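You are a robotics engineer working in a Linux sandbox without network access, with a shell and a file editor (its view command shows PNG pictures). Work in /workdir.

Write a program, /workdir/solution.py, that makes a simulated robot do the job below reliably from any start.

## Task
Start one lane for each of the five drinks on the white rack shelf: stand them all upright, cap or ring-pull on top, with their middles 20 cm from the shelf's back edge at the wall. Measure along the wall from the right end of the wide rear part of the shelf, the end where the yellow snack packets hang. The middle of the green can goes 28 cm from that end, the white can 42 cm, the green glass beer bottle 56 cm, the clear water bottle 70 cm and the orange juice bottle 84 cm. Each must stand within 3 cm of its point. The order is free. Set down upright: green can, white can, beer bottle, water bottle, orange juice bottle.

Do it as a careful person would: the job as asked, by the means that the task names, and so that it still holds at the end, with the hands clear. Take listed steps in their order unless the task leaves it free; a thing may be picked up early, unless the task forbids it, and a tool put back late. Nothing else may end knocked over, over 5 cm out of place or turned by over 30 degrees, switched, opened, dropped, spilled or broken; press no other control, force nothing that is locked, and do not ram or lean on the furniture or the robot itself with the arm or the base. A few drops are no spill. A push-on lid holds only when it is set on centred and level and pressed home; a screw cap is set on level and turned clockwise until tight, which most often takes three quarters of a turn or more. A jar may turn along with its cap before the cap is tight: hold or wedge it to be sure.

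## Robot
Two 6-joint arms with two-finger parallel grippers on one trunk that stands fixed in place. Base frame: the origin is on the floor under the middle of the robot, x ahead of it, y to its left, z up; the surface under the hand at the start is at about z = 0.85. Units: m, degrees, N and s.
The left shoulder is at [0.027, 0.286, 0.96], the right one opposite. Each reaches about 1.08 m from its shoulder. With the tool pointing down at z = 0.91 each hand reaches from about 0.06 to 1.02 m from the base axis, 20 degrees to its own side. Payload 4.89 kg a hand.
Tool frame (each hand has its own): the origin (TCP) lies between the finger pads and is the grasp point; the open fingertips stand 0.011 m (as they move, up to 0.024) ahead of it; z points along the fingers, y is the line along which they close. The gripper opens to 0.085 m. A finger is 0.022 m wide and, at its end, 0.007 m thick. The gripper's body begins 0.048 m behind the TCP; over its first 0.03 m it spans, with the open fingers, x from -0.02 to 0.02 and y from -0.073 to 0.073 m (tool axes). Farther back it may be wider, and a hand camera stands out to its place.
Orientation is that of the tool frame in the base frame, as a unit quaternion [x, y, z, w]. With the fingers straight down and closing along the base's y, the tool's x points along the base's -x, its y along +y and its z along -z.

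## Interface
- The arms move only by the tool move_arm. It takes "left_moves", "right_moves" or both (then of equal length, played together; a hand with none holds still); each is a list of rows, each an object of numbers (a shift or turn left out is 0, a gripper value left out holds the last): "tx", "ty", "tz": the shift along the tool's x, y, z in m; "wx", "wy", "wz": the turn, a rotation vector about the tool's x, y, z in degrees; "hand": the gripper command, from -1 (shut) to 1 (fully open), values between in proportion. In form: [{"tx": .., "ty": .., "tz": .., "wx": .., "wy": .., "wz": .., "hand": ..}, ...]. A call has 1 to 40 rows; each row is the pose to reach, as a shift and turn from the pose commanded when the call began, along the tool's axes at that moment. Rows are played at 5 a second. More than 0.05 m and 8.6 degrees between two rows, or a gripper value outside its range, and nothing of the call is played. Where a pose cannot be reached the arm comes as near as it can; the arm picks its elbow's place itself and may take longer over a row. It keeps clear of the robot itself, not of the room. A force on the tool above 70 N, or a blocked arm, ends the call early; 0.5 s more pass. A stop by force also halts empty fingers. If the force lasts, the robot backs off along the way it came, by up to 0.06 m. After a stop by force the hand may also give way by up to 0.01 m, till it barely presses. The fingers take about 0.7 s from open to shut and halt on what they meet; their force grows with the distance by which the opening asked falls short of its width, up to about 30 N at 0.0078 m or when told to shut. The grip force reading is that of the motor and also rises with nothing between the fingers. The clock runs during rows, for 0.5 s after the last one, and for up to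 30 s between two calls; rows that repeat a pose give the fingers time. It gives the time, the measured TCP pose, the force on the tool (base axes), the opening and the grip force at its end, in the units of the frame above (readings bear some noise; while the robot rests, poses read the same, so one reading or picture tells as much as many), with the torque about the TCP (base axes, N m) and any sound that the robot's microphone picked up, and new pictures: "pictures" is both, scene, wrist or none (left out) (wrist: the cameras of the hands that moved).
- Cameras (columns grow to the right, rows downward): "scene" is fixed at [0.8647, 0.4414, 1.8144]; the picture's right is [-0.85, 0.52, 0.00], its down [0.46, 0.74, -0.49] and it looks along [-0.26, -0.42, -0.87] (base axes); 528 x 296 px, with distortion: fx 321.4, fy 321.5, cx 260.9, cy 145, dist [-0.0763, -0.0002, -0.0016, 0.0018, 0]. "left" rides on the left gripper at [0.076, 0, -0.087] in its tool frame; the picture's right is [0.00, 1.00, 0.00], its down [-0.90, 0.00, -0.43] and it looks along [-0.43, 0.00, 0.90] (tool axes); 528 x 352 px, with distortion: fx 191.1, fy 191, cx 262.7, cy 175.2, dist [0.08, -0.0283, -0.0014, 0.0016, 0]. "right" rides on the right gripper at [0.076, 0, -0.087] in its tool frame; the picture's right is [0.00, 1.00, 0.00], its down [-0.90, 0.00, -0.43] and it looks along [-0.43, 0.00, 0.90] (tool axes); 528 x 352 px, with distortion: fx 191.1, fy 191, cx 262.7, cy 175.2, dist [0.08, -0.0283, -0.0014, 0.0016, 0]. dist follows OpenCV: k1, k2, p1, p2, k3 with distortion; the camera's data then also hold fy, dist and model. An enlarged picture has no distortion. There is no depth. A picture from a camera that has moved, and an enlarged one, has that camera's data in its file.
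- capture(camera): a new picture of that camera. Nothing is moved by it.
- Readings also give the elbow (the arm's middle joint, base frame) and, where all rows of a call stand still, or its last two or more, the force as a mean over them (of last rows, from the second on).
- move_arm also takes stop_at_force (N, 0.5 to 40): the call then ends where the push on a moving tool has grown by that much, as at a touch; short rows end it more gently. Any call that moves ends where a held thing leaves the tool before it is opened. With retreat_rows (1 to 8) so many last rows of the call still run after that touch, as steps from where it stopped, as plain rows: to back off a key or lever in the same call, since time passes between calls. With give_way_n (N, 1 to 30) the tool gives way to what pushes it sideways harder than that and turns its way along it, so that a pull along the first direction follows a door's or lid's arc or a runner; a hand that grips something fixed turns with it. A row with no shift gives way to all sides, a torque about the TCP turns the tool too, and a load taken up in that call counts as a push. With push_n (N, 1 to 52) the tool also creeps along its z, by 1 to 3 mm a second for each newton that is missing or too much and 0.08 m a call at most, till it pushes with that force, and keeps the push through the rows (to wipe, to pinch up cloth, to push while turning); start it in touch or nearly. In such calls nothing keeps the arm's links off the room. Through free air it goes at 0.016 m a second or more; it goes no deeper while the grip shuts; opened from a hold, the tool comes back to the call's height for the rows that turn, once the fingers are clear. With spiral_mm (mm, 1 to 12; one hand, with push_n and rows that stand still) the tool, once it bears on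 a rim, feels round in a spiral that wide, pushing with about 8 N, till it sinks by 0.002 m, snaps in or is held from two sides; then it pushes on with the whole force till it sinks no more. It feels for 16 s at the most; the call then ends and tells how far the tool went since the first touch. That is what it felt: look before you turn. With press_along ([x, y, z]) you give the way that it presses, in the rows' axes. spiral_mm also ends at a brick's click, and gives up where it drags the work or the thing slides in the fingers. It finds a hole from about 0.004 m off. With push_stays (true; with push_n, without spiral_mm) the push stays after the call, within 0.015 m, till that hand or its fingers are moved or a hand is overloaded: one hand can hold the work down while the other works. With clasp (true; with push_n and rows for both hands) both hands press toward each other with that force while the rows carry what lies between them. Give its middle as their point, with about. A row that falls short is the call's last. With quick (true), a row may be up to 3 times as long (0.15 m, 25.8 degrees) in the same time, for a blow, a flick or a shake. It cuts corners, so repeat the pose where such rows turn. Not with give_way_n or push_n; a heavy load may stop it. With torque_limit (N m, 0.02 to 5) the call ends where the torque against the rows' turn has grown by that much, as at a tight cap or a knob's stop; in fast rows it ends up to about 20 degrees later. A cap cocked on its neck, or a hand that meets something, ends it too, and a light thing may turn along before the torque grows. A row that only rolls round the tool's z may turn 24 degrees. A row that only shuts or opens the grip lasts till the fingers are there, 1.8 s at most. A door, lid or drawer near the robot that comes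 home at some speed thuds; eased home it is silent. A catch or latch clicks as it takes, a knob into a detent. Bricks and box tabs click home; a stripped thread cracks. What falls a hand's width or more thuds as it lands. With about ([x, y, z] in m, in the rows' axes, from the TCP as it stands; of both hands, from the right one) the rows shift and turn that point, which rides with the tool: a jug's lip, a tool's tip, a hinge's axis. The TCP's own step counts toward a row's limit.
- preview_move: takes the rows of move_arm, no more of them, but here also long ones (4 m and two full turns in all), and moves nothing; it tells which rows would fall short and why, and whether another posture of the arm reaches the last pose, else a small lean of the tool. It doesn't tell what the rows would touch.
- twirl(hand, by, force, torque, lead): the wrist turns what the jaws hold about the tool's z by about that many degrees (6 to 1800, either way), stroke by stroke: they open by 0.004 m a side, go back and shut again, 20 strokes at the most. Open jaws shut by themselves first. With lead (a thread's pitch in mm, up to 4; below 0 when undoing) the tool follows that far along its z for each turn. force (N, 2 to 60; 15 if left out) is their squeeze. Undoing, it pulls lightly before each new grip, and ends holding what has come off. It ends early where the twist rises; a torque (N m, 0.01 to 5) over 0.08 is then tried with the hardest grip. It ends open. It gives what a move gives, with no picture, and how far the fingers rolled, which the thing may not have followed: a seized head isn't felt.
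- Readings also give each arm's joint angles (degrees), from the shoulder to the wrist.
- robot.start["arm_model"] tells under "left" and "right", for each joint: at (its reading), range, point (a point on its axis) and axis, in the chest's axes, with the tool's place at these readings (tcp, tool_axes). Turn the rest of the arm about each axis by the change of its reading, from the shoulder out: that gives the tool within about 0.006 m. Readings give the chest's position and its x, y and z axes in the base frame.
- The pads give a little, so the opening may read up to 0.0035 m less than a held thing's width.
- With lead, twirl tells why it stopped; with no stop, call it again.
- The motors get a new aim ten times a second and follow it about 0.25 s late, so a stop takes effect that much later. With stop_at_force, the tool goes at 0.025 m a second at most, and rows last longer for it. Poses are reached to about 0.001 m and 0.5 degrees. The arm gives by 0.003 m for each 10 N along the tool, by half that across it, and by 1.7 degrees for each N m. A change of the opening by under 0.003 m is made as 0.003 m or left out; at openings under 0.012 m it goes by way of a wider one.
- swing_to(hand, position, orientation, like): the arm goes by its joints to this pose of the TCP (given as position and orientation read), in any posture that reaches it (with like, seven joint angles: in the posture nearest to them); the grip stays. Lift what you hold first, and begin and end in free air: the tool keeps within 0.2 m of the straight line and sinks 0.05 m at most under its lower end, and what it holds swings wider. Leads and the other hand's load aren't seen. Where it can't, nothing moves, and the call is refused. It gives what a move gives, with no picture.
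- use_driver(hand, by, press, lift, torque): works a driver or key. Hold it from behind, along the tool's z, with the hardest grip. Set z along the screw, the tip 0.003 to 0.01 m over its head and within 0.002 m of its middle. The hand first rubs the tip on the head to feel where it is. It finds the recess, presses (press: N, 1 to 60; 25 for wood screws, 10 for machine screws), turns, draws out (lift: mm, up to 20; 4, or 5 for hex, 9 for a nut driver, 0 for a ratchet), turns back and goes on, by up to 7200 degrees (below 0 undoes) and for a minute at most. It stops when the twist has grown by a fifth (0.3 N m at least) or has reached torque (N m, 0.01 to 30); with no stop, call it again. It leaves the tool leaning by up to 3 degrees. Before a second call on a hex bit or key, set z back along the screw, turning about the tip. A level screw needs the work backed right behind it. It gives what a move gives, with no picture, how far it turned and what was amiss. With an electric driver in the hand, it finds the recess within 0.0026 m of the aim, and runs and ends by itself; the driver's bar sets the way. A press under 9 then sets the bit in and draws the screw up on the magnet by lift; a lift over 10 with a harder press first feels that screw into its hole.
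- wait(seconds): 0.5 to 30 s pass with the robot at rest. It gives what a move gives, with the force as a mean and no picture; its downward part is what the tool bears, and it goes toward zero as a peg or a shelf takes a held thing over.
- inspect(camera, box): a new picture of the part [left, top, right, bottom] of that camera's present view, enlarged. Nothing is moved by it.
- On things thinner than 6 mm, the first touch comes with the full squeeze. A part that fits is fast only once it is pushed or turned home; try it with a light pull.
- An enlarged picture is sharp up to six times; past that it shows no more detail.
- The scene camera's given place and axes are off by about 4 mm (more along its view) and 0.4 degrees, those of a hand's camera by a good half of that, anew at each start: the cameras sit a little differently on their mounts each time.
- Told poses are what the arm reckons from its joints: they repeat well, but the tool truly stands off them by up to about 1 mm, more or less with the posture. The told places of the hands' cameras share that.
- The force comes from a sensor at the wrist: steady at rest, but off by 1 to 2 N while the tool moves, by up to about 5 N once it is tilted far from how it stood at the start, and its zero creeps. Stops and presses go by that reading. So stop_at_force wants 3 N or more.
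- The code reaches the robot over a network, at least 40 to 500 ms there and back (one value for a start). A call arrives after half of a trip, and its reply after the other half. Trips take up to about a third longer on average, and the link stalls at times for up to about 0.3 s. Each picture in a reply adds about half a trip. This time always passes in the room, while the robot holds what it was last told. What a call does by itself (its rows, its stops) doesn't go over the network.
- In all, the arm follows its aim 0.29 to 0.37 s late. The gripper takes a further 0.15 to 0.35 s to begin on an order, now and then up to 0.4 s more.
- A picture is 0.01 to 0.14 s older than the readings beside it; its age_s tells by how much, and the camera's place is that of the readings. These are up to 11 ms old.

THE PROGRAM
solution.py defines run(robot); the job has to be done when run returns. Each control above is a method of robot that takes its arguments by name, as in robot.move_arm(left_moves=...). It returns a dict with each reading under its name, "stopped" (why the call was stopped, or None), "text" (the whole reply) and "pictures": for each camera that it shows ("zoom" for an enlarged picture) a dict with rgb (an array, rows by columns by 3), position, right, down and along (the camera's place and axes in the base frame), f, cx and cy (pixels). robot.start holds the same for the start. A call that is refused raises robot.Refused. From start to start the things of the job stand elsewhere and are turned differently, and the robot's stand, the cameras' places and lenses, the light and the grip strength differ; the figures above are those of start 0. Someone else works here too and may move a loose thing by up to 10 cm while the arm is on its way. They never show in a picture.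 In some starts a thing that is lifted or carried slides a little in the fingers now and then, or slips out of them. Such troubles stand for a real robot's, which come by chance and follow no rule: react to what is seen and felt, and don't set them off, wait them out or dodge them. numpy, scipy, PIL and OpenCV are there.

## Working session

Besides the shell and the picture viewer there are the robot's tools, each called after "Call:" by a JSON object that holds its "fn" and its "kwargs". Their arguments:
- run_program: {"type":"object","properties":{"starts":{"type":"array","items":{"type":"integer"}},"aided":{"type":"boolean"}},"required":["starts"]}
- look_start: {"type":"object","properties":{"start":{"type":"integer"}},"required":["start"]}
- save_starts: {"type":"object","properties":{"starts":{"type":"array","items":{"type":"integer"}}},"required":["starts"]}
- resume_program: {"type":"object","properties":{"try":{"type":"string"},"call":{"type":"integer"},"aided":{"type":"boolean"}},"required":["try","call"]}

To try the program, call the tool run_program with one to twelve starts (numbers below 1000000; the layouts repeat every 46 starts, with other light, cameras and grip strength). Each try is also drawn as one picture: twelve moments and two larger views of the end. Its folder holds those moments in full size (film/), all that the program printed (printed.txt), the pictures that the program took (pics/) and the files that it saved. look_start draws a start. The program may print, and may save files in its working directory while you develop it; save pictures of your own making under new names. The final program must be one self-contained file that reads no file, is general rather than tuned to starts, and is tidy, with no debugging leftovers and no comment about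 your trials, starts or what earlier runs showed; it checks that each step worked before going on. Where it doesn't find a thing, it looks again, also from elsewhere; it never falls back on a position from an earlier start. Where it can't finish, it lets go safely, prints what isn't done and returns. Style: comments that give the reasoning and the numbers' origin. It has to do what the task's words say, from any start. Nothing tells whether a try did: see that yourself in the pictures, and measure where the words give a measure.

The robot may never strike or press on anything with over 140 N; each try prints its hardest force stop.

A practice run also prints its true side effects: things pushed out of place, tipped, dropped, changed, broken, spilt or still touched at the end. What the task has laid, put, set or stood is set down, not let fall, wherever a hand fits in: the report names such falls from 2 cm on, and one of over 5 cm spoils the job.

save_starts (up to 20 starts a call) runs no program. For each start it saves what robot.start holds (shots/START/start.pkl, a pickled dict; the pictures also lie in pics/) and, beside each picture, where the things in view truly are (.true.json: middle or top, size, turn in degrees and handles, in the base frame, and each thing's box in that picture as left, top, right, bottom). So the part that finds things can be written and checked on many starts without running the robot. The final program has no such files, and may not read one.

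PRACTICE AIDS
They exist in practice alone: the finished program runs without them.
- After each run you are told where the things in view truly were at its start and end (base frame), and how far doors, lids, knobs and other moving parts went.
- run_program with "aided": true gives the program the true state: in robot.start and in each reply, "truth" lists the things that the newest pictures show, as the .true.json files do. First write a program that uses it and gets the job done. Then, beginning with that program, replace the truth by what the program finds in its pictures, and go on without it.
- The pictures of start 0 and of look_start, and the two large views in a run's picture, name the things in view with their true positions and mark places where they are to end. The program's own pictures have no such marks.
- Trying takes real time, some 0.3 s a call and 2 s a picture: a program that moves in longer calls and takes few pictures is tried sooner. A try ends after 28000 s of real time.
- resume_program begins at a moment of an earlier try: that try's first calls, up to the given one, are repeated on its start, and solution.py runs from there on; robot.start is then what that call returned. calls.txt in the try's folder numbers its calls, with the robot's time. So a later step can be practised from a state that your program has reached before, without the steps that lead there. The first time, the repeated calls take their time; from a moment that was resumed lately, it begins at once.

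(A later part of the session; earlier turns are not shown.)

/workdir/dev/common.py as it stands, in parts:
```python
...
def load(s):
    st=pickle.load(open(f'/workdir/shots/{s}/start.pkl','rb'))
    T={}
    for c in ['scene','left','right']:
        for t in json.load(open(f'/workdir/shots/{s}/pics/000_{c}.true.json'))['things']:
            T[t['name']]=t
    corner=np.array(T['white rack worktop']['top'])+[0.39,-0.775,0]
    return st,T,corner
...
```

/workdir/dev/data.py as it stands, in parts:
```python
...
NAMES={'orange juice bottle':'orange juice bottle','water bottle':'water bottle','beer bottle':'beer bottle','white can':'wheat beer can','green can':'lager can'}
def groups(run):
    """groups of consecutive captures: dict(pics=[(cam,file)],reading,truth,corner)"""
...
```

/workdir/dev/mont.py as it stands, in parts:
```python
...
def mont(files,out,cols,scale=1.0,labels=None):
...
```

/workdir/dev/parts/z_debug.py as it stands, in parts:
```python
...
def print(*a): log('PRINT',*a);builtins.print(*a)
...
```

Call:
{"fn": "run_program", "kwargs": {"starts": [0,2,3,12,13,15,16,17], "aided": true}}

```text
start 0: the program ran to its end; ended at 713 s after 284 calls; force stops 0; side effects: none; picture: runs/010_start0/film.png
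truly, at the start (base frame, m): lager can middle [0.755, -0.365, 0.883], turned -144.0 degrees; white rack worktop top [0.66, 0.24, 0.85], turned -90.0 degrees; wheat beer can middle [0.713, -0.127, 0.883], turned 40.0 degrees; beer bottle middle [0.499, -0.122, 0.987], turned -76.0 degrees; water bottle middle [0.32, 0.136, 0.956], turned 127.0 degrees; orange juice bottle middle [0.511, 0.213, 0.966], turned 145.0 degrees; lid middle [0.511, 0.213, 1.079], turned 145.0 degrees; crown cap middle [0.499, -0.122, 1.123], turned -76.0 degrees; lid middle [0.32, 0.136, 1.06], turned 127.0 degrees; ring pull middle [0.707, -0.301, 0.882], turned to -0.0 degrees (shut 0.0, open 85.0); ring pull middle [0.662, -0.066, 0.884], turned to -0.0 degrees (shut 0.0, open 85.0)
truly, at the end (base frame, m): lager can middle [0.852, -0.277, 0.933], turned 136.0 degrees; white rack worktop top [0.66, 0.24, 0.85], turned -90.0 degrees; wheat beer can middle [0.852, -0.137, 0.933], turned -79.0 degrees; beer bottle middle [0.854, 0.003, 0.987], turned -76.0 degrees; water bottle middle [0.854, 0.147, 0.956], turned 145.0 degrees; orange juice bottle middle [0.855, 0.283, 0.966], turned 154.0 degrees
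truly, parts that move: ring pull turns from 0 (shut) to 85 (open) degrees: -0 at the start, -0 to -0 on the way, -0 at the end; ring pull turns from 0 (shut) to 85 (open) degrees: -0 at the start, -0 to -0 on the way, -0 at the end; ring pull turns from 0 (shut) to 85 (open) degrees: -0 at the start, -0 to -0 on the way, -0 at the end; ring pull turns from 0 (shut) to 85 (open) degrees: -0 at the start, -0 to -0 on the way, -0 at the end; ring pull turns from 0 (shut) to 85 (open) degrees: -0 at the start, -0 to -0 on the way, -0 at the end; ring pull turns from 0 (shut) to 85 (open) degrees: -0 at the start, -0 to -0 on the way, -0 at the end; ring pull turns from 0 (shut) to 85 (open) degrees: -0 at the start, -0 to -0 on the way, -0 at the end; ring pull turns from 0 (shut) to 85 (open) degrees: -0 at the start, -0 to -0 on the way, -0 at the end
All five drinks stand upright at the heads of their lanes.

start 2: the program ran to its end; ended at 789 s after 365 calls; force stops 0; side effects: none; picture: runs/010_start2/film.png
truly, at the start (base frame, m): lager can middle [0.705, -0.415, 0.883], turned -144.0 degrees; white rack worktop top [0.61, 0.19, 0.85], turned -90.0 degrees; wheat beer can middle [0.663, -0.177, 0.883], turned 40.0 degrees; beer bottle middle [0.435, -0.144, 0.987], turned 13.0 degrees; water bottle middle [0.564, -0.022, 0.956], turned -178.0 degrees; orange juice bottle middle [0.552, 0.295, 0.966], turned -98.0 degrees; lid middle [0.552, 0.295, 1.079], turned -98.0 degrees; crown cap middle [0.435, -0.144, 1.123], turned 13.0 degrees; lid middle [0.564, -0.022, 1.06], turned -178.0 degrees; ring pull middle [0.657, -0.351, 0.882], turned to -0.0 degrees (shut 0.0, open 85.0); bottle opener middle [0.36, 0.447, 0.857],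 turned -90.0 degrees; peanut packet middle [0.48, -0.637, 0.861], turned -128.0 degrees
truly, at the end (base frame, m): lager can middle [0.805, -0.326, 0.933], turned 132.0 degrees; white rack worktop top [0.61, 0.19, 0.85], turned -90.0 degrees; wheat beer can middle [0.803, -0.186, 0.933], turned -127.0 degrees; beer bottle middle [0.804, -0.047, 0.987], turned 25.0 degrees; water bottle middle [0.803, 0.095, 0.956], turned -161.0 degrees; orange juice bottle middle [0.806, 0.234, 0.966], turned -105.0 degrees
truly, parts that move: ring pull turns from 0 (shut) to 85 (open) degrees: -0 at the start, -0 to -0 on the way, -0 at the end; ring pull turns from 0 (shut) to 85 (open) degrees: -0 at the start, -0 to -0 on the way, -0 at the end; ring pull turns from 0 (shut) to 85 (open) degrees: -0 at the start, -0 to -0 on the way, -0 at the end; ring pull turns from 0 (shut) to 85 (open) degrees: -0 at the start, -0 to -0 on the way, -0 at the end; ring pull turns from 0 (shut) to 85 (open) degrees: -0 at the start, -0 to -0 on the way, -0 at the end; ring pull turns from 0 (shut) to 85 (open) degrees: -0 at the start, -0 to -0 on the way, -0 at the end; ring pull turns from 0 (shut) to 85 (open) degrees: -0 at the start, -0 to -0 on the way, -0 at the end; ring pull turns from 0 (shut) to 85 (open) degrees: -0 at the start, -0 to -0 on the way, -0 at the end
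Looking again: the beer bottle slid in the fingers or touched something.
Looking again: no sight of the green can.
Looking again: the beer bottle slid in the fingers or touched something.
Looking again: the beer bottle slid in the fingers or touched something.
All five drinks stand upright at the heads of their lanes.

start 3: the program ran to its end; ended at 691 s after 292 calls; force stops 0; side effects: none; picture: runs/010_start3/film.png
truly, at the start (base frame, m): lager can middle [0.705, -0.415, 0.883], turned -144.0 degrees; white rack worktop top [0.61, 0.19, 0.85], turned -90.0 degrees; wheat beer can middle [0.663, -0.177, 0.883], turned 40.0 degrees; beer bottle middle [0.726, 0.092, 0.987], turned 116.0 degrees; water bottle middle [0.398, 0.201, 0.956], turned -173.0 degrees; orange juice bottle middle [0.57, 0.399, 0.966], turned -26.0 degrees; lid middle [0.398, 0.201, 1.06], turned -173.0 degrees; crown cap middle [0.726, 0.092, 1.123], turned 116.0 degrees; lid middle [0.57, 0.399, 1.079], turned -26.0 degrees; ring pull middle [0.657, -0.351, 0.882], turned to -0.0 degrees (shut 0.0, open 85.0); ring pull middle [0.612, -0.116, 0.884], turned to -0.0 degrees (shut 0.0, open 85.0); peanut packet middle [0.48, -0.637, 0.861], turned -128.0 degrees; bottle opener middle [0.36, 0.447, 0.857], turned -90.0 degrees
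truly, at the end (base frame, m): lager can middle [0.802, -0.327, 0.933], turned 132.0 degrees; white rack worktop top [0.61, 0.19, 0.85], turned -90.0 degrees; wheat beer can middle [0.803, -0.187, 0.933], turned -98.0 degrees; beer bottle middle [0.805, -0.048, 0.987], turned 112.0 degrees; water bottle middle [0.804, 0.095, 0.956], turned -170.0 degrees; orange juice bottle middle [0.807, 0.234, 0.966], turned -43.0 degrees
truly, parts that move: ring pull turns from 0 (shut) to 85 (open) degrees: -0 at the start, -0 to -0 on the way, -0 at the end; ring pull turns from 0 (shut) to 85 (open) degrees: -0 at the start, -0 to -0 on the way, -0 at the end; ring pull turns from 0 (shut) to 85 (open) degrees: -0 at the start, -0 to -0 on the way, -0 at the end; ring pull turns from 0 (shut) to 85 (open) degrees: -0 at the start, -0 to -0 on the way, -0 at the end; ring pull turns from 0 (shut) to 85 (open) degrees: -0 at the start, -0 to -0 on the way, -0 at the end; ring pull turns from 0 (shut) to 85 (open) degrees: -0 at the start, -0 to -0 on the way, -0 at the end; ring pull turns from 0 (shut) to 85 (open) degrees: -0 at the start, -0 to -0 on the way, -0 at the end; ring pull turns from 0 (shut) to 85 (open) degrees: -0 at the start, -0 to -0 on the way, -0 at the end
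Looking again: the white can has been moved.
All five drinks stand upright at the heads of their lanes.

start 12: the program ran to its end; ended at 722 s after 334 calls; force stops 0; side effects: none; picture: runs/010_start12/film.png
truly, at the start (base frame, m): lager can middle [0.705, -0.365, 0.883], turned -144.0 degrees; white rack worktop top [0.61, 0.24, 0.85], turned -90.0 degrees; wheat beer can middle [0.663, -0.127, 0.883], turned 40.0 degrees; beer bottle middle [0.436, -0.022, 0.987], turned 100.0 degrees; water bottle middle [0.645, 0.215, 0.956], turned -163.0 degrees; orange juice bottle middle [0.539, 0.187, 0.966], turned 110.0 degrees; lid middle [0.539, 0.187, 1.079], turned 110.0 degrees; lid middle [0.645, 0.215, 1.06], turned -163.0 degrees; crown cap middle [0.436, -0.022, 1.123], turned 100.0 degrees; ring pull middle [0.657, -0.301, 0.882], turned to -0.0 degrees (shut 0.0, open 85.0); ring pull middle [0.612, -0.066, 0.884], turned to -0.0 degrees (shut 0.0, open 85.0)
truly, at the end (base frame, m): lager can middle [0.802, -0.275, 0.933], turned 136.0 degrees; white rack worktop top [0.61, 0.24, 0.85], turned -90.0 degrees; wheat beer can middle [0.804, -0.137, 0.934], turned -64.0 degrees; beer bottle middle [0.805, 0.004, 0.987], turned 91.0 degrees; water bottle middle [0.807, 0.145, 0.956], turned -174.0 degrees; orange juice bottle middle [0.807, 0.284, 0.966], turned 121.0 degrees
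truly, parts that move: ring pull turns from 0 (shut) to 85 (open) degrees: -0 at the start, -0 to -0 on the way, -0 at the end; ring pull turns from 0 (shut) to 85 (open) degrees: -0 at the start, -0 to -0 on the way, -0 at the end; ring pull turns from 0 (shut) to 85 (open) degrees: -0 at the start, -0 to -0 on the way, -0 at the end; ring pull turns from 0 (shut) to 85 (open) degrees: -0 at the start, -0 to -0 on the way, -0 at the end; ring pull turns from 0 (shut) to 85 (open) degrees: -0 at the start, -0 to -0 on the way, -0 at the end; ring pull turns from 0 (shut) to 85 (open) degrees: -0 at the start, -0 to -0 on the way, -0 at the end; ring pull turns from 0 (shut) to 85 (open) degrees: -0 at the start, -0 to -0 on the way, -0 at the end; ring pull turns from 0 (shut) to 85 (open) degrees: -0 at the start, -0 to -0 on the way, -0 at the end
Looking again: the beer bottle slid in the fingers or touched something.
Looking again: the beer bottle slid in the fingers or touched something.
All five drinks stand upright at the heads of their lanes.

start 13: the program ran to its end; ended at 575 s after 259 calls; force stops 0; side effects: none; picture: runs/010_start13/film.png
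truly, at the start (base frame, m): lager can middle [0.755, -0.315, 0.883], turned -144.0 degrees; white rack worktop top [0.66, 0.29, 0.85], turned -90.0 degrees; wheat beer can middle [0.713, -0.077, 0.883], turned 40.0 degrees; beer bottle middle [0.851, 0.215, 0.987], turned -69.0 degrees; water bottle middle [0.515, 0.329, 0.956], turned -101.0 degrees; orange juice bottle middle [0.685, 0.36, 0.966], turned -6.0 degrees; lid middle [0.515, 0.329, 1.06], turned -101.0 degrees; lid middle [0.685, 0.36, 1.079], turned -6.0 degrees; ring pull middle [0.662, -0.016, 0.884], turned to -0.0 degrees (shut 0.0, open 85.0); ring pull middle [0.707, -0.251, 0.882], turned to -0.0 degrees (shut 0.0, open 85.0); crown cap middle [0.851, 0.215, 1.123], turned -69.0 degrees; bottle opener middle [0.41, 0.547, 0.857], turned -90.0 degrees
truly, at the end (base frame, m): lager can middle [0.851, -0.228, 0.933], turned 139.0 degrees; white rack worktop top [0.66, 0.29, 0.85], turned -90.0 degrees; wheat beer can middle [0.853, -0.088, 0.933], turned -91.0 degrees; beer bottle middle [0.858, 0.056, 0.987], turned -84.0 degrees; water bottle middle [0.856, 0.192, 0.956], turned -111.0 degrees; orange juice bottle middle [0.854, 0.336, 0.966], turned -25.0 degrees
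truly, parts that move: ring pull turns from 0 (shut) to 85 (open) degrees: -0 at the start, -0 to -0 on the way, -0 at the end; ring pull turns from 0 (shut) to 85 (open) degrees: -0 at the start, -0 to -0 on the way, -0 at the end; ring pull turns from 0 (shut) to 85 (open) degrees: -0 at the start, -0 to -0 on the way, -0 at the end; ring pull turns from 0 (shut) to 85 (open) degrees: -0 at the start, -0 to -0 on the way, -0 at the end; ring pull turns from 0 (shut) to 85 (open) degrees: -0 at the start, -0 to -0 on the way, -0 at the end; ring pull turns from 0 (shut) to 85 (open) degrees: -0 at the start, -0 to -0 on the way, -0 at the end; ring pull turns from 0 (shut) to 85 (open) degrees: -0 at the start, -0 to -0 on the way, -0 at the end; ring pull turns from 0 (shut) to 85 (open) degrees: -0 at the start, -0 to -0 on the way, -0 at the end
All five drinks stand upright at the heads of their lanes.

start 15: the program ran to its end; ended at 733 s after 300 calls; force stops 0; side effects: none; picture: runs/010_start15/film.png
truly, at the start (base frame, m): lager can middle [0.705, -0.365, 0.883], turned -144.0 degrees; white rack worktop top [0.61, 0.24, 0.85], turned -90.0 degrees; wheat beer can middle [0.663, -0.127, 0.883], turned 40.0 degrees; beer bottle middle [0.557, 0.2, 0.987], turned 72.0 degrees; water bottle middle [0.494, 0.324, 0.956], turned 4.0 degrees; orange juice bottle middle [0.669, 0.352, 0.966], turned 68.0 degrees; crown cap middle [0.557, 0.2, 1.123], turned 72.0 degrees; lid middle [0.494, 0.324, 1.06], turned 4.0 degrees; lid middle [0.669, 0.352, 1.079], turned 68.0 degrees; ring pull middle [0.657, -0.301, 0.882], turned to -0.0 degrees (shut 0.0, open 85.0); ring pull middle [0.612, -0.066, 0.884], turned to -0.0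 degrees (shut 0.0, open 85.0)
truly, at the end (base frame, m): lager can middle [0.801, -0.276, 0.933], turned 135.0 degrees; white rack worktop top [0.61, 0.24, 0.85], turned -90.0 degrees; wheat beer can middle [0.805, -0.136, 0.933], turned -79.0 degrees; beer bottle middle [0.807, 0.005, 0.987], turned 58.0 degrees; water bottle middle [0.807, 0.145, 0.956], turned 3.0 degrees; orange juice bottle middle [0.807, 0.284, 0.966], turned 77.0 degrees
truly, parts that move: ring pull turns from 0 (shut) to 85 (open) degrees: -0 at the start, -0 to -0 on the way, -0 at the end; ring pull turns from 0 (shut) to 85 (open) degrees: -0 at the start, -0 to -0 on the way, -0 at the end; ring pull turns from 0 (shut) to 85 (open) degrees: -0 at the start, -0 to -0 on the way, -0 at the end; ring pull turns from 0 (shut) to 85 (open) degrees: -0 at the start, -0 to -0 on the way, -0 at the end; ring pull turns from 0 (shut) to 85 (open) degrees: -0 at the start, -0 to -0 on the way, -0 at the end; ring pull turns from 0 (shut) to 85 (open) degrees: -0 at the start, -0 to -0 on the way, -0 at the end; ring pull turns from 0 (shut) to 85 (open) degrees: -0 at the start, -0 to -0 on the way, -0 at the end; ring pull turns from 0 (shut) to 85 (open) degrees: -0 at the start, -0 to -0 on the way, -0 at the end
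Looking again: the orange juice bottle isn't in front of the hand.
Looking again: there is no free way for the water bottle.
All five drinks stand upright at the heads of their lanes.

start 16: the program ran to its end; ended at 618 s after 274 calls; force stops 0; side effects: none; picture: runs/010_start16/film.png
truly, at the start (base frame, m): lager can middle [0.705, -0.415, 0.883], turned -144.0 degrees; white rack worktop top [0.61, 0.19, 0.85], turned -90.0 degrees; wheat beer can middle [0.663, -0.177, 0.883], turned 40.0 degrees; beer bottle middle [0.585, 0.072, 0.987], turned -30.0 degrees; water bottle middle [0.287, 0.284, 0.956], turned 93.0 degrees; orange juice bottle middle [0.603, 0.35, 0.966], turned 13.0 degrees; ring pull middle [0.657, -0.351, 0.882], turned to -0.0 degrees (shut 0.0, open 85.0); lid middle [0.603, 0.35, 1.079], turned 13.0 degrees; crown cap middle [0.585, 0.072, 1.123], turned -30.0 degrees; ring pull middle [0.612, -0.116, 0.884], turned to -0.0 degrees (shut 0.0, open 85.0); lid middle [0.287, 0.284, 1.06], turned 93.0 degrees; peanut packet middle [0.48, -0.637, 0.861], turned -128.0 degrees
truly, at the end (base frame, m): lager can middle [0.802, -0.323, 0.933], turned 132.0 degrees; white rack worktop top [0.61, 0.19, 0.85], turned -90.0 degrees; wheat beer can middle [0.804, -0.183, 0.933], turned -82.0 degrees; beer bottle middle [0.806, -0.046, 0.987], turned -32.0 degrees; water bottle middle [0.806, 0.097, 0.956], turned 82.0 degrees; orange juice bottle middle [0.806, 0.241, 0.966], turned 1.0 degrees
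truly, parts that move: ring pull turns from 0 (shut) to 85 (open) degrees: -0 at the start, -0 to -0 on the way, -0 at the end; ring pull turns from 0 (shut) to 85 (open) degrees: -0 at the start, -0 to -0 on the way, -0 at the end; ring pull turns from 0 (shut) to 85 (open) degrees: -0 at the start, -0 to -0 on the way, -0 at the end; ring pull turns from 0 (shut) to 85 (open) degrees: -0 at the start, -0 to -0 on the way, -0 at the end; ring pull turns from 0 (shut) to 85 (open) degrees: -0 at the start, -0 to -0 on the way, -0 at the end; ring pull turns from 0 (shut) to 85 (open) degrees: -0 at the start, -0 to -0 on the way, -0 at the end; ring pull turns from 0 (shut) to 85 (open) degrees: -0 at the start, -0 to -0 on the way, -0 at the end; ring pull turns from 0 (shut) to 85 (open) degrees: -0 at the start, -0 to -0 on the way, -0 at the end
All five drinks stand upright at the heads of their lanes.

start 17: the program ran to its end; ended at 656 s after 282 calls; force stops 0; side effects: none; picture: runs/010_start17/film.png
truly, at the start (base frame, m): lager can middle [0.705, -0.415, 0.883], turned -144.0 degrees; white rack worktop top [0.61, 0.19, 0.85], turned -90.0 degrees; wheat beer can middle [0.663, -0.177, 0.883], turned 40.0 degrees; beer bottle middle [0.598, 0.197, 0.987], turned -20.0 degrees; water bottle middle [0.497, 0.088, 0.956], turned 66.0 degrees; orange juice bottle middle [0.66, 0.32, 0.966], turned 72.0 degrees; lid middle [0.497, 0.088, 1.06], turned 66.0 degrees; crown cap middle [0.598, 0.197, 1.123], turned -20.0 degrees; ring pull middle [0.657, -0.351, 0.882], turned to -0.0 degrees (shut 0.0, open 85.0); lid middle [0.66, 0.32, 1.079], turned 72.0 degrees; ring pull middle [0.612, -0.116, 0.884], turned to -0.0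 degrees (shut 0.0, open 85.0)
truly, at the end (base frame, m): lager can middle [0.803, -0.328, 0.933], turned 132.0 degrees; white rack worktop top [0.61, 0.19, 0.85], turned -90.0 degrees; wheat beer can middle [0.804, -0.187, 0.933], turned -82.0 degrees; beer bottle middle [0.804, -0.049, 0.987], turned -33.0 degrees; water bottle middle [0.805, 0.093, 0.956], turned 54.0 degrees; orange juice bottle middle [0.807, 0.231, 0.966], turned 65.0 degrees
truly, parts that move: ring pull turns from 0 (shut) to 85 (open) degrees: -0 at the start, -0 to -0 on the way, -0 at the end; ring pull turns from 0 (shut) to 85 (open) degrees: -0 at the start, -0 to -0 on the way, -0 at the end; ring pull turns from 0 (shut) to 85 (open) degrees: -0 at the start, -0 to -0 on the way, -0 at the end; ring pull turns from 0 (shut) to 85 (open) degrees: -0 at the start, -0 to -0 on the way, -0 at the end; ring pull turns from 0 (shut) to 85 (open) degrees: -0 at the start, -0 to -0 on the way, -0 at the end; ring pull turns from 0 (shut) to 85 (open) degrees: -0 at the start, -0 to -0 on the way, -0 at the end; ring pull turns from 0 (shut) to 85 (open) degrees: -0 at the start, -0 to -0 on the way, -0 at the end; ring pull turns from 0 (shut) to 85 (open) degrees: -0 at the start, -0 to -0 on the way, -0 at the end
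Looking again: the orange juice bottle isn't in front of the hand.
All five drinks stand upright at the heads of their lanes.
```

```bash
cd /workdir/runs; for s in 2 12; do grep -A14 "MOVE.*beer" 010_start$s/log.txt | grep -v -E "NEAR|SURVEY (or|wa|wh|gr)" | cut -c1-100|head -30; done; grep -B1 "has been moved" 010_start3/log.txt;  grep -h -B5 "in front" 010_start1[57]/log.txt | grep orang; grep -B3 "no sight" 010_start2/log.txt | grep green; grep -h -B6 "no free" 010_start15/log.txt | grep water; grep -h "SURVEY orang" 010_start16/log.txt | tail -2; grep -h SHELF 010*/log.txt
python3 - <<'E'
import json
for s in (2,12):
  o=[]
  for l in open(f'010_start{s}/rec.jsonl'):
    r=json.loads(l)
    if r['call']=='move_arm' and r['right_grip_width']<.035 and r['right_position'][2]>1.09: o.append(f"{r['time_s']:.0f}:{1000*r['right_grip_width']:.1f}/{r['right_force'][2]:.0f}")
  print(' '.join(o))
E
```

```text
MOVE 81 beer bottle right pitch 60.0 gap 0.025 [ 0.433 -0.145  0.988  0.341  0.   ] [ 0.804 -0.047  
   88 t 194.5 right [0.4343, -0.1458, 1.1023] w 0.0307 F [0.6, 1.1, 0.0] 
   89 t 196.4 right [0.434, -0.1457, 1.1214] w 0.0296 F [0.7, -0.1, -11.1] 
   91 t 200.7 right [0.4692, -0.1036, 1.1227] w 0.0287 F [1.1, 0.0, -11.2] stopped in row 6 (right h
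   92 t 203.0 right [0.4689, -0.1034, 1.1117] w 0.0287 F [0.9, 0.1, -8.9] stopped in row 9 (right ha
   93 t 204.7 right [0.4694, -0.1032, 1.1117] w 0.0287 F [0.3, 0.0, -7.3] 
PRINT Looking again: the beer bottle slid in the fingers or touched something.
--
MOVE 202 beer bottle right pitch 60.0 gap 0.025 [ 0.468 -0.104  0.988  0.397  0.   ] [ 0.804 -0.047 
   209 t 456.5 right [0.4688, -0.1032, 1.1025] w 0.0304 F [1.3, 1.2, -0.1] 
   210 t 458.4 right [0.4687, -0.1041, 1.1224] w 0.0304 F [1.0, -0.3, -10.2] 
   215 t 468.5 right [0.5583, -0.0289, 1.1222] w 0.0293 F [1.4, 0.5, -10.3] stopped in row 4 (right 
   216 t 471.1 right [0.5578, -0.0298, 1.1085] w 0.0293 F [1.2, 0.2, -9.1] stopped in row 10 (right 
   217 t 472.8 right [0.5582, -0.0291, 1.1085] w 0.0293 F [0.3, -0.2, -6.8] 
PRINT Looking again: the beer bottle slid in the fingers or touched something.
--
MOVE 232 beer bottle left pitch 60.0 gap 0.025 [ 0.558 -0.032  0.988 -0.536  0.   ] [ 0.804 -0.047  
   239 t 520.3 left [0.5588, -0.0301, 1.102] w 0.0316 F [2.2, 1.8, 1.7] 
   240 t 522.1 left [0.5591, -0.0308, 1.1215] w 0.0313 F [1.4, -0.7, -10.5] 
   247 t 536.7 left [0.7027, -0.0088, 1.122] w 0.0293 F [0.7, -0.1, -9.6] stopped in row 6 (left han
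   248 t 539.4 left [0.7026, -0.0087, 1.1055] w 0.0293 F [2.0, -0.1, -7.2] stopped in row 11 (left h
   249 t 541.1 left [0.7022, -0.0086, 1.1056] w 0.0293 F [2.7, -0.6, -5.6] 
PRINT Looking again: the beer bottle slid in the fingers or touched something.
--
MOVE 336 beer bottle left pitch 60.0 gap 0.025 [ 0.702 -0.012  0.988 -0.418  0.   ] [ 0.804 -0.047  
   343 t 749.3 left [0.7041, -0.0114, 1.1023] w 0.0307 F [1.9, 1.1, 3.9] 
   344 t 751.2 left [0.7044, -0.0116, 1.1213] w 0.0307 F [1.3, 0.1, -9.8] 
   349 t 762.7 left [0.804, -0.047, 1.1024] w 0.0307 F [1.8, -0.3, -8.6] stopped in row 12 (left han
   350 t 764.4 left [0.8044, -0.0466, 1.1024] w 0.0307 F [2.0, -0.3, -7.0] 
MOVE 90 beer bottle right pitch 60.0 gap 0.025 [ 0.437 -0.022  0.988  0.566  0.   ] [0.806 0.006 0.9
   97 t 213.2 right [0.4382, -0.0205, 1.1021] w 0.0301 F [2.1, -1.8, 1.4] 
   98 t 215.0 right [0.4383, -0.0208, 1.1216] w 0.0301 F [1.8, -0.3, -10.0] 
   103 t 225.9 right [0.5542, 0.032, 1.1194] w 0.0279 F [1.6, -0.7, -10.5] stopped in row 6 (right h
   104 t 228.7 right [0.5529, 0.0322, 1.1058] w 0.0279 F [1.5, -0.8, -8.0] stopped in row 11 (right 
   105 t 230.4 right [0.5536, 0.032, 1.1058] w 0.0279 F [1.4, -0.5, -6.7] 
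PRINT Looking again: the beer bottle slid in the fingers or touched something.
--
MOVE 203 beer bottle left pitch 60.0 gap 0.025 [ 0.554  0.034  0.988 -0.448  0.   ] [ 0.806  0.006  
   210 t 458.3 left [0.5546, 0.0349, 1.1022] w 0.0307 F [0.1, -0.1, 2.4] 
   211 t 460.2 left [0.5549, 0.0352, 1.1219] w 0.0307 F [0.7, 1.3, -9.8] 
   213 t 463.9 left [0.5929, 0.0307, 1.1212] w 0.0295 F [1.1, 0.9, -9.7] stopped in row 3 (left hand
   214 t 466.7 left [0.5925, 0.0309, 1.1054] w 0.0295 F [0.5, 1.4, -7.9] stopped in row 11 (left han
   215 t 468.4 left [0.5929, 0.0308, 1.1056] w 0.0295 F [0.5, 1.2, -6.3] 
PRINT Looking again: the beer bottle slid in the fingers or touched something.
--
MOVE 230 beer bottle left pitch 60.0 gap 0.025 [ 0.593  0.031  0.988 -0.426  0.   ] [ 0.806  0.006  
   237 t 515.6 left [0.5932, 0.0319, 1.1023] w 0.0304 F [0.3, 0.1, 2.2] 
   238 t 517.5 left [0.5933, 0.032, 1.1217] w 0.0304 F [0.5, 1.1, -9.2] 
   247 t 537.6 left [0.8052, 0.0053, 1.102] w 0.0304 F [0.9, 1.5, -6.8] stopped in row 13 (left hand
   248 t 539.3 left [0.8057, 0.0051, 1.1021] w 0.0304 F [0.0, 1.3, -5.1] 
   NEAR white m 0.43 at 0.634 -0.283 h -102 tilt 90 err -29 -106 truetilt 90
PRINT Looking again: the white can has been moved.
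   NEAR orang m 0.35 at 0.665 0.352 h 0 tilt 0 err -4 0 truetilt 0
PRINT Looking again: the orange juice bottle isn't in front of the hand.
   NEAR orang m 0.30 at 0.658 0.320 h 0 tilt 0 err -2 0 truetilt 0
PRINT Looking again: the orange juice bottle isn't in front of the hand.
 SURVEY green m 0.39 at 0.579 -0.290 h 0 tilt 0 err -0 -3 truetilt 0
PRINT Looking again: no sight of the green can.
MOVE 30 water bottle left pitch 80.0 gap 0.025 [0.493 0.323 0.958 0.087 0.   ] [ 0.804  0.144  0.958 -0.186  0.   ] cpu 32
   NEAR water m 0.64 at 0.492 0.323 h 0 tilt 0 err -2 -1 truetilt 0
PRINT Looking again: there is no free way for the water bottle.
 SURVEY orang m 0.66 at 0.804 0.243 h 0 tilt 0 err -2 2 truetilt 0
 SURVEY orang m 0.66 at 0.805 0.243 h 0 tilt 0 err -1 2 truetilt 0
SHELF [-2.1 -0.8 -0.9 -0.8]
SHELF [0.2 0.7 1.1 0.7]
SHELF [-0.8 -1.4 -0.7 -1.4]
SHELF [-2.6 -1.1 -0.3 -1.1]
SHELF [-1.   2.  -0.4  2. ]
SHELF [-1.7 -2.9 -0.3 -2.9]
SHELF [-1.3 -2.1 -0.3 -2.1]
SHELF [-2.5 -1.1 -1.4 -1.1]
194:30.7/0 196:29.6/-11 198:29.6/-11 201:28.7/-11 203:28.7/-9 205:28.7/-7 456:30.4/-0 458:30.4/-10 461:30.4/-10 463:30.4/-11 465:30.4/-10 467:30.4/-10 468:29.3/-10 471:29.3/-9 473:29.3/-7
213:30.1/1 215:30.1/-10 217:30.1/-10 219:30.1/-10 222:30.1/-10 224:30.1/-10 226:27.9/-10 229:27.9/-8 230:27.9/-7
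```

```bash
cd /workdir/dev; python3 - <<'E'
from data import *
for run in sorted(glob.glob('../runs/0*'))  :
    import os
    if not os.path.exists(run+'/rec.jsonl'): continue
    s=int(run.split('start')[1]);T={k:np.array(v.get('centre',v.get('top'))) for k,v in load(s)[1].items()};held=False;hp=[];since={}
    for l in open(run+'/rec.jsonl'):
        r=json.loads(l)
        for h in('left','right'):
            if r.get(h+'_grip_width',1)<.08: hp.append(r[h+'_position'])
        for t in r.get('truth') or []:
            n=t['name']
            if n in NAMES.values() or 'opener' in n:
                c=np.array(t['centre'])
                if n in T and np.linalg.norm(c-T[n])>.005 and not any(np.linalg.norm((p-T[n])[:2])<.03 for p in hp[since.get(n,0):]): print(run,r['n'],n,T[n],c)
                T[n]=c;since[n]=len(hp)
E
cat > t_j.py <<'E'
from t_see import *
fs=[]
for s in (15,17):
    run=f'../runs/010_start{s}';G=groups(run);fs+=[f for c,f in G[3]['pics']]
mont(fs,'/tmp/z.png',2,1.0)
E
python3 t_j.py; grep -h "MOVE.*orang" ../runs/010_start1[567]/log.txt
```

```text
../runs/006_start1 22 orange juice bottle [0.64  0.252 0.985] [0.81  0.269 0.986]
../runs/006_start1 43 water bottle [0.519 0.188 0.975] [0.811 0.129 0.975]
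../runs/006_start1 64 beer bottle [0.711 0.045 1.007] [ 0.811 -0.011  1.008]
../runs/006_start1 85 wheat beer can [ 0.664 -0.127  0.903] [ 0.81  -0.152  0.952]
../runs/006_start1 106 lager can [ 0.705 -0.365  0.902] [ 0.81  -0.29   0.949]
../runs/006_start1 112 lager can [ 0.811 -0.29   0.935] [ 0.818 -0.29   0.934]
../runs/006_start12 22 orange juice bottle [0.539 0.186 0.986] [0.809 0.268 0.986]
../runs/006_start12 43 water bottle [0.645 0.216 0.976] [0.809 0.128 0.976]
../runs/006_start12 64 beer bottle [ 0.436 -0.022  1.007] [ 0.809 -0.009  0.998]
../runs/006_start12 85 wheat beer can [ 0.664 -0.128  0.903] [ 0.811 -0.149  0.953]
../runs/006_start12 106 lager can [ 0.706 -0.365  0.903] [ 0.811 -0.29   0.95 ]
../runs/006_start12 112 lager can [ 0.811 -0.289  0.935] [ 0.819 -0.289  0.934]
../runs/006_start13 22 beer bottle [0.853 0.216 1.004] [0.862 0.04  1.005]
../runs/006_start13 43 orange juice bottle [0.685 0.362 0.986] [0.859 0.32  0.987]
../runs/006_start13 64 water bottle [0.516 0.33  0.976] [0.862 0.182 0.976]
../runs/006_start13 85 wheat beer can [ 0.712 -0.076  0.9  ] [ 0.864 -0.1    0.956]
../runs/006_start13 106 lager can [ 0.753 -0.312  0.9  ] [ 0.864 -0.24   0.959]
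../runs/006_start13 112 lager can [ 0.864 -0.241  0.935] [ 0.858 -0.242  0.934]
../runs/006_start14 22 orange juice bottle [0.714 0.339 0.986] [0.81  0.268 0.987]
../runs/006_start14 43 beer bottle [0.795 0.086 1.004] [ 0.808 -0.008  1.003]
../runs/006_start14 64 water bottle [0.27  0.025 0.976] [0.811 0.128 0.975]
../runs/006_start14 85 wheat beer can [ 0.663 -0.127  0.902] [ 0.81  -0.151  0.953]
../runs/006_start14 106 lager can [ 0.705 -0.364  0.902] [ 0.81  -0.29   0.954]
../runs/006_start2 22 orange juice bottle [0.553 0.296 0.986] [0.811 0.22  0.986]
../runs/006_start2 43 water bottle [ 0.564 -0.022  0.977] [0.81  0.08  0.976]
../runs/006_start2 64 beer bottle [ 0.435 -0.143  1.007] [ 0.462 -0.105  0.987]
../runs/006_start2 84 beer bottle [ 0.463 -0.104  1.008] [ 0.812 -0.06   1.009]
../runs/006_start2 105 wheat beer can [ 0.663 -0.177  0.902] [ 0.81  -0.2    0.954]
../runs/006_start2 126 lager can [ 0.705 -0.415  0.903] [ 0.811 -0.34   0.948]
../runs/006_start4 22 orange juice bottle [0.445 0.409 0.987] [0.81  0.27  0.986]
../runs/006_start4 43 water bottle [0.285 0.225 0.976] [0.809 0.129 0.977]
../runs/006_start4 64 beer bottle [0.637 0.247 1.007] [ 0.81  -0.011  1.007]
../runs/006_start4 85 wheat beer can [ 0.663 -0.126  0.903] [ 0.81  -0.15   0.946]
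../runs/006_start4 91 wheat beer can [ 0.81  -0.15   0.936] [ 0.819 -0.148  0.934]
../runs/006_start4 106 lager can [ 0.705 -0.365  0.902] [ 0.81  -0.29   0.953]
../runs/006_start6 22 orange juice bottle [0.676 0.35  0.986] [0.811 0.322 0.987]
../runs/006_start6 43 water bottle [ 0.343 -0.008  0.976] [0.811 0.178 0.976]
../runs/006_start6 64 beer bottle [0.53  0.351 1.008] [0.81  0.04  1.008]
../runs/006_start6 85 wheat beer can [ 0.664 -0.078  0.902] [ 0.81  -0.099  0.953]
../runs/006_start6 106 lager can [ 0.705 -0.315  0.903] [ 0.81  -0.241  0.953]
../runs/006_start8 22 orange juice bottle [0.393 0.161 0.986] [0.86  0.271 0.988]
../runs/006_start8 43 beer bottle [0.783 0.097 1.006] [ 0.86  -0.01   1.007]
../runs/006_start8 64 water bottle [0.511 0.411 0.977] [0.859 0.131 0.973]
../runs/006_start8 85 wheat beer can [ 0.713 -0.127  0.902] [ 0.86  -0.151  0.954]
../runs/006_start8 106 lager can [ 0.756 -0.366  0.903] [ 0.86  -0.29   0.954]
../runs/008_start0 21 orange juice bottle [0.511 0.214 0.986] [0.856 0.285 0.987]
../runs/008_start0 47 water bottle [0.319 0.136 0.976] [0.855 0.147 0.977]
../runs/008_start0 73 beer bottle [ 0.497 -0.124  1.004] [0.851 0.    1.004]
../runs/008_start0 124 lager can [ 0.755 -0.367  0.902] [ 0.628 -0.235  0.949]
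../runs/008_start0 162 lager can [ 0.631 -0.236  0.953] [ 0.851 -0.277  0.953]
../runs/008_start0 188 wheat beer can [ 0.723 -0.122  0.903] [ 0.688 -0.115  0.951]
../runs/008_start0 231 wheat beer can [ 0.689 -0.115  0.953] [ 0.852 -0.137  0.952]
../runs/008_start2 21 orange juice bottle [0.551 0.295 0.985] [0.804 0.231 0.988]
../runs/008_start2 47 water bottle [ 0.565 -0.022  0.976] [0.807 0.095 0.976]
../runs/008_start2 73 beer bottle [ 0.436 -0.149  0.988] [ 0.761 -0.054  0.99 ]
../runs/008_start2 76 beer bottle [ 0.762 -0.055  0.99 ] [ 0.859 -0.053  0.887]
../runs/008_start2 125 wheat beer can [ 0.64  -0.169  0.953] [ 0.804 -0.187  0.955]
../runs/008_start2 151 lager can [ 0.705 -0.415  0.903] [ 0.639 -0.287  0.95 ]
../runs/008_start2 177 lager can [ 0.641 -0.289  0.952] [ 0.802 -0.327  0.953]
../runs/008_start2 203 water bottle [0.808 0.097 0.976] [0.643 0.554 0.973]
../runs/008_start2 229 water bottle [0.642 0.553 0.976] [0.8   0.093 0.977]
../runs/008_start2 255 wheat beer can [ 0.804 -0.187  0.953] [0.639 0.104 0.952]
../runs/008_start2 256 wheat beer can [0.639 0.104 0.952] [0.635 0.552 0.95 ]
../runs/008_start2 282 wheat beer can [0.636 0.552 0.952] [0.639 0.108 0.954]
../runs/008_start2 283 wheat beer can [0.639 0.108 0.954] [ 0.802 -0.185  0.947]
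../runs/008_start3 21 orange juice bottle [0.57  0.4   0.985] [0.808 0.233 0.986]
../runs/008_start3 47 beer bottle [0.725 0.092 1.006] [ 0.806 -0.047  1.007]
../runs/008_start3 73 water bottle [0.398 0.201 0.976] [0.806 0.095 0.977]
../runs/008_start3 125 wheat beer can [ 0.639 -0.165  0.953] [ 0.804 -0.186  0.952]
../runs/008_start3 151 lager can [ 0.702 -0.413  0.883] [ 0.711 -0.336  0.883]
../runs/008_start3 175 lager can [ 0.714 -0.336  0.903] [ 0.638 -0.285  0.951]
../runs/008_start3 201 lager can [ 0.637 -0.286  0.953] [ 0.802 -0.327  0.953]
../runs/008_start5 21 orange juice bottle [0.638 0.35  0.985] [0.806 0.284 0.985]
../runs/008_start5 47 water bottle [0.535 0.384 0.976] [0.806 0.144 0.973]
../runs/008_start5 73 beer bottle [0.521 0.064 1.006] [0.805 0.002 1.007]
../runs/008_start5 99 wheat beer can [ 0.664 -0.127  0.902] [ 0.636 -0.116  0.955]
../runs/008_start5 125 wheat beer can [ 0.636 -0.116  0.953] [ 0.802 -0.138  0.954]
../runs/008_start5 151 lager can [ 0.705 -0.365  0.902] [ 0.636 -0.236  0.951]
../runs/008_start5 177 lager can [ 0.637 -0.236  0.953] [ 0.8   -0.275  0.953]
../runs/008_start7 21 orange juice bottle [0.774 0.387 0.986] [0.809 0.338 0.986]
../runs/008_start7 47 beer bottle [0.774 0.207 1.005] [0.804 0.056 1.006]
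../runs/008_start7 73 water bottle [0.374 0.423 0.976] [0.806 0.198 0.976]
../runs/008_start7 99 wheat beer can [ 0.662 -0.078  0.903] [ 0.636 -0.063  0.959]
../runs/008_start7 125 wheat beer can [ 0.636 -0.062  0.953] [ 0.802 -0.084  0.954]
../runs/008_start7 151 lager can [ 0.705 -0.314  0.903] [ 0.635 -0.184  0.952]
../runs/008_start7 177 lager can [ 0.636 -0.183  0.953] [ 0.802 -0.222  0.953]
../runs/008_start9 21 orange juice bottle [0.622 0.387 0.986] [0.804 0.234 0.987]
../runs/008_start9 47 water bottle [0.613 0.134 0.976] [0.806 0.097 0.976]
../runs/008_start9 73 beer bottle [ 0.404 -0.094  1.007] [ 0.806 -0.043  1.001]
../runs/008_start9 99 wheat beer can [ 0.663 -0.178  0.902] [ 0.637 -0.164  0.953]
../runs/008_start9 125 wheat beer can [ 0.638 -0.163  0.953] [ 0.801 -0.185  0.954]
../runs/008_start9 151 lager can [ 0.704 -0.416  0.903] [ 0.636 -0.284  0.952]
../runs/008_start9 177 lager can [ 0.637 -0.285  0.954] [ 0.799 -0.325  0.954]
../runs/010_start0 188 wheat beer can [ 0.718 -0.12   0.953] [ 0.747 -0.123  0.953]
../runs/010_start0 189 wheat beer can [ 0.747 -0.123  0.953] [ 0.776 -0.128  0.954]
../runs/010_start0 191 wheat beer can [ 0.804 -0.131  0.953] [ 0.833 -0.134  0.948]
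../runs/010_start0 263 lager can [ 0.717 -0.244  0.949] [ 0.746 -0.25   0.95 ]
../runs/010_start0 264 lager can [ 0.746 -0.25   0.95 ] [ 0.775 -0.258  0.949]
../runs/010_start0 266 lager can [ 0.804 -0.264  0.95 ] [ 0.833 -0.272  0.95 ]
../runs/010_start12 39 orange juice bottle [0.795 0.186 0.987] [0.799 0.216 0.987]
../runs/010_start12 40 orange juice bottle [0.799 0.216 0.987] [0.803 0.246 0.986]
../runs/010_start12 99 beer bottle [ 0.436 -0.022  1.007] [ 0.458 -0.007  1.008]
../runs/010_start12 100 beer bottle [ 0.458 -0.007  1.008] [0.481 0.011 1.007]
../runs/010_start12 101 beer bottle [0.481 0.011 1.007] [0.504 0.027 1.007]
../runs/010_start12 103 beer bottle [0.521 0.031 1.007] [0.552 0.031 1.002]
../runs/010_start12 180 lager can [ 0.639 -0.292  0.954] [ 0.667 -0.292  0.954]
../runs/010_start12 183 lager can [ 0.712 -0.286  0.953] [ 0.74  -0.283  0.954]
../runs/010_start12 212 beer bottle [0.554 0.034 1.007] [0.583 0.031 1.007]
../runs/010_start12 243 beer bottle [0.708 0.018 1.007] [0.738 0.014 1.008]
../runs/010_start12 244 beer bottle [0.738 0.014 1.008] [0.767 0.009 1.007]
../runs/010_start13 238 lager can [ 0.723 -0.195  0.954] [ 0.75  -0.202  0.954]
../runs/010_start13 239 lager can [ 0.75  -0.202  0.954] [ 0.777 -0.208  0.954]
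../runs/010_start13 240 lager can [ 0.777 -0.208  0.954] [ 0.805 -0.216  0.954]
../runs/010_start13 241 lager can [ 0.805 -0.216  0.954] [ 0.833 -0.222  0.954]
../runs/010_start15 209 lager can [ 0.639 -0.233  0.953] [ 0.667 -0.241  0.953]
../runs/010_start15 210 lager can [ 0.667 -0.241  0.953] [ 0.696 -0.248  0.953]
../runs/010_start15 211 lager can [ 0.696 -0.248  0.953] [ 0.726 -0.256  0.953]
../runs/010_start15 213 lager can [ 0.753 -0.263  0.952] [ 0.783 -0.271  0.953]
../runs/010_start16 253 lager can [ 0.671 -0.289  0.953] [ 0.699 -0.296  0.953]
../runs/010_start16 254 lager can [ 0.699 -0.296  0.953] [ 0.727 -0.304  0.947]
../runs/010_start16 255 lager can [ 0.727 -0.304  0.947] [ 0.755 -0.31   0.947]
../runs/010_start16 256 lager can [ 0.755 -0.31   0.947] [ 0.783 -0.318  0.947]
../runs/010_start17 229 lager can [ 0.639 -0.288  0.953] [ 0.668 -0.295  0.953]
../runs/010_start17 230 lager can [ 0.668 -0.295  0.953] [ 0.696 -0.302  0.953]
../runs/010_start17 231 lager can [ 0.696 -0.302  0.953] [ 0.726 -0.308  0.954]
../runs/010_start17 232 lager can [ 0.726 -0.308  0.954] [ 0.754 -0.316  0.953]
../runs/010_start17 233 lager can [ 0.754 -0.316  0.953] [ 0.782 -0.323  0.953]
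../runs/010_start2 23 orange juice bottle [0.61  0.281 0.987] [0.64  0.274 0.987]
../runs/010_start2 24 orange juice bottle [0.64  0.274 0.987] [0.669 0.265 0.987]
../runs/010_start2 26 orange juice bottle [0.698 0.26  0.987] [0.728 0.253 0.987]
../runs/010_start2 28 orange juice bottle [0.756 0.245 0.987] [0.785 0.238 0.986]
../runs/010_start2 346 beer bottle [ 0.73  -0.022  1.007] [ 0.757 -0.032  1.008]
../runs/010_start2 347 beer bottle [ 0.757 -0.032  1.008] [ 0.784 -0.041  1.007]
../runs/010_start3 272 wheat beer can [ 0.695 -0.173  0.954] [ 0.725 -0.177  0.953]
MOVE 12 orange juice bottle left pitch 60.0 gap 0.025 [0.668 0.351 0.968 0.108 0.   ] [ 0.805  0.284  0.968 -0.003  0.   ] cpu 17
MOVE 231 orange juice bottle left pitch 60.0 gap 0.025 [ 0.668  0.351  0.968 -0.153  0.   ] [ 0.805  0.284  0.968 -0.003  0.   ] cpu 116
MOVE 12 orange juice bottle left pitch 60.0 gap 0.025 [0.604 0.352 0.968 0.123 0.   ] [ 0.805  0.237  0.968 -0.065  0.   ] cpu 17
MOVE 12 orange juice bottle left pitch 80.0 gap 0.025 [0.66  0.317 0.968 0.053 0.   ] [ 0.805  0.232  0.968 -0.072  0.   ] cpu 16
MOVE 251 orange juice bottle left pitch 60.0 gap 0.025 [0.66  0.318 0.968 0.054 0.   ] [ 0.805  0.232  0.968 -0.072  0.   ] cpu 117
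```

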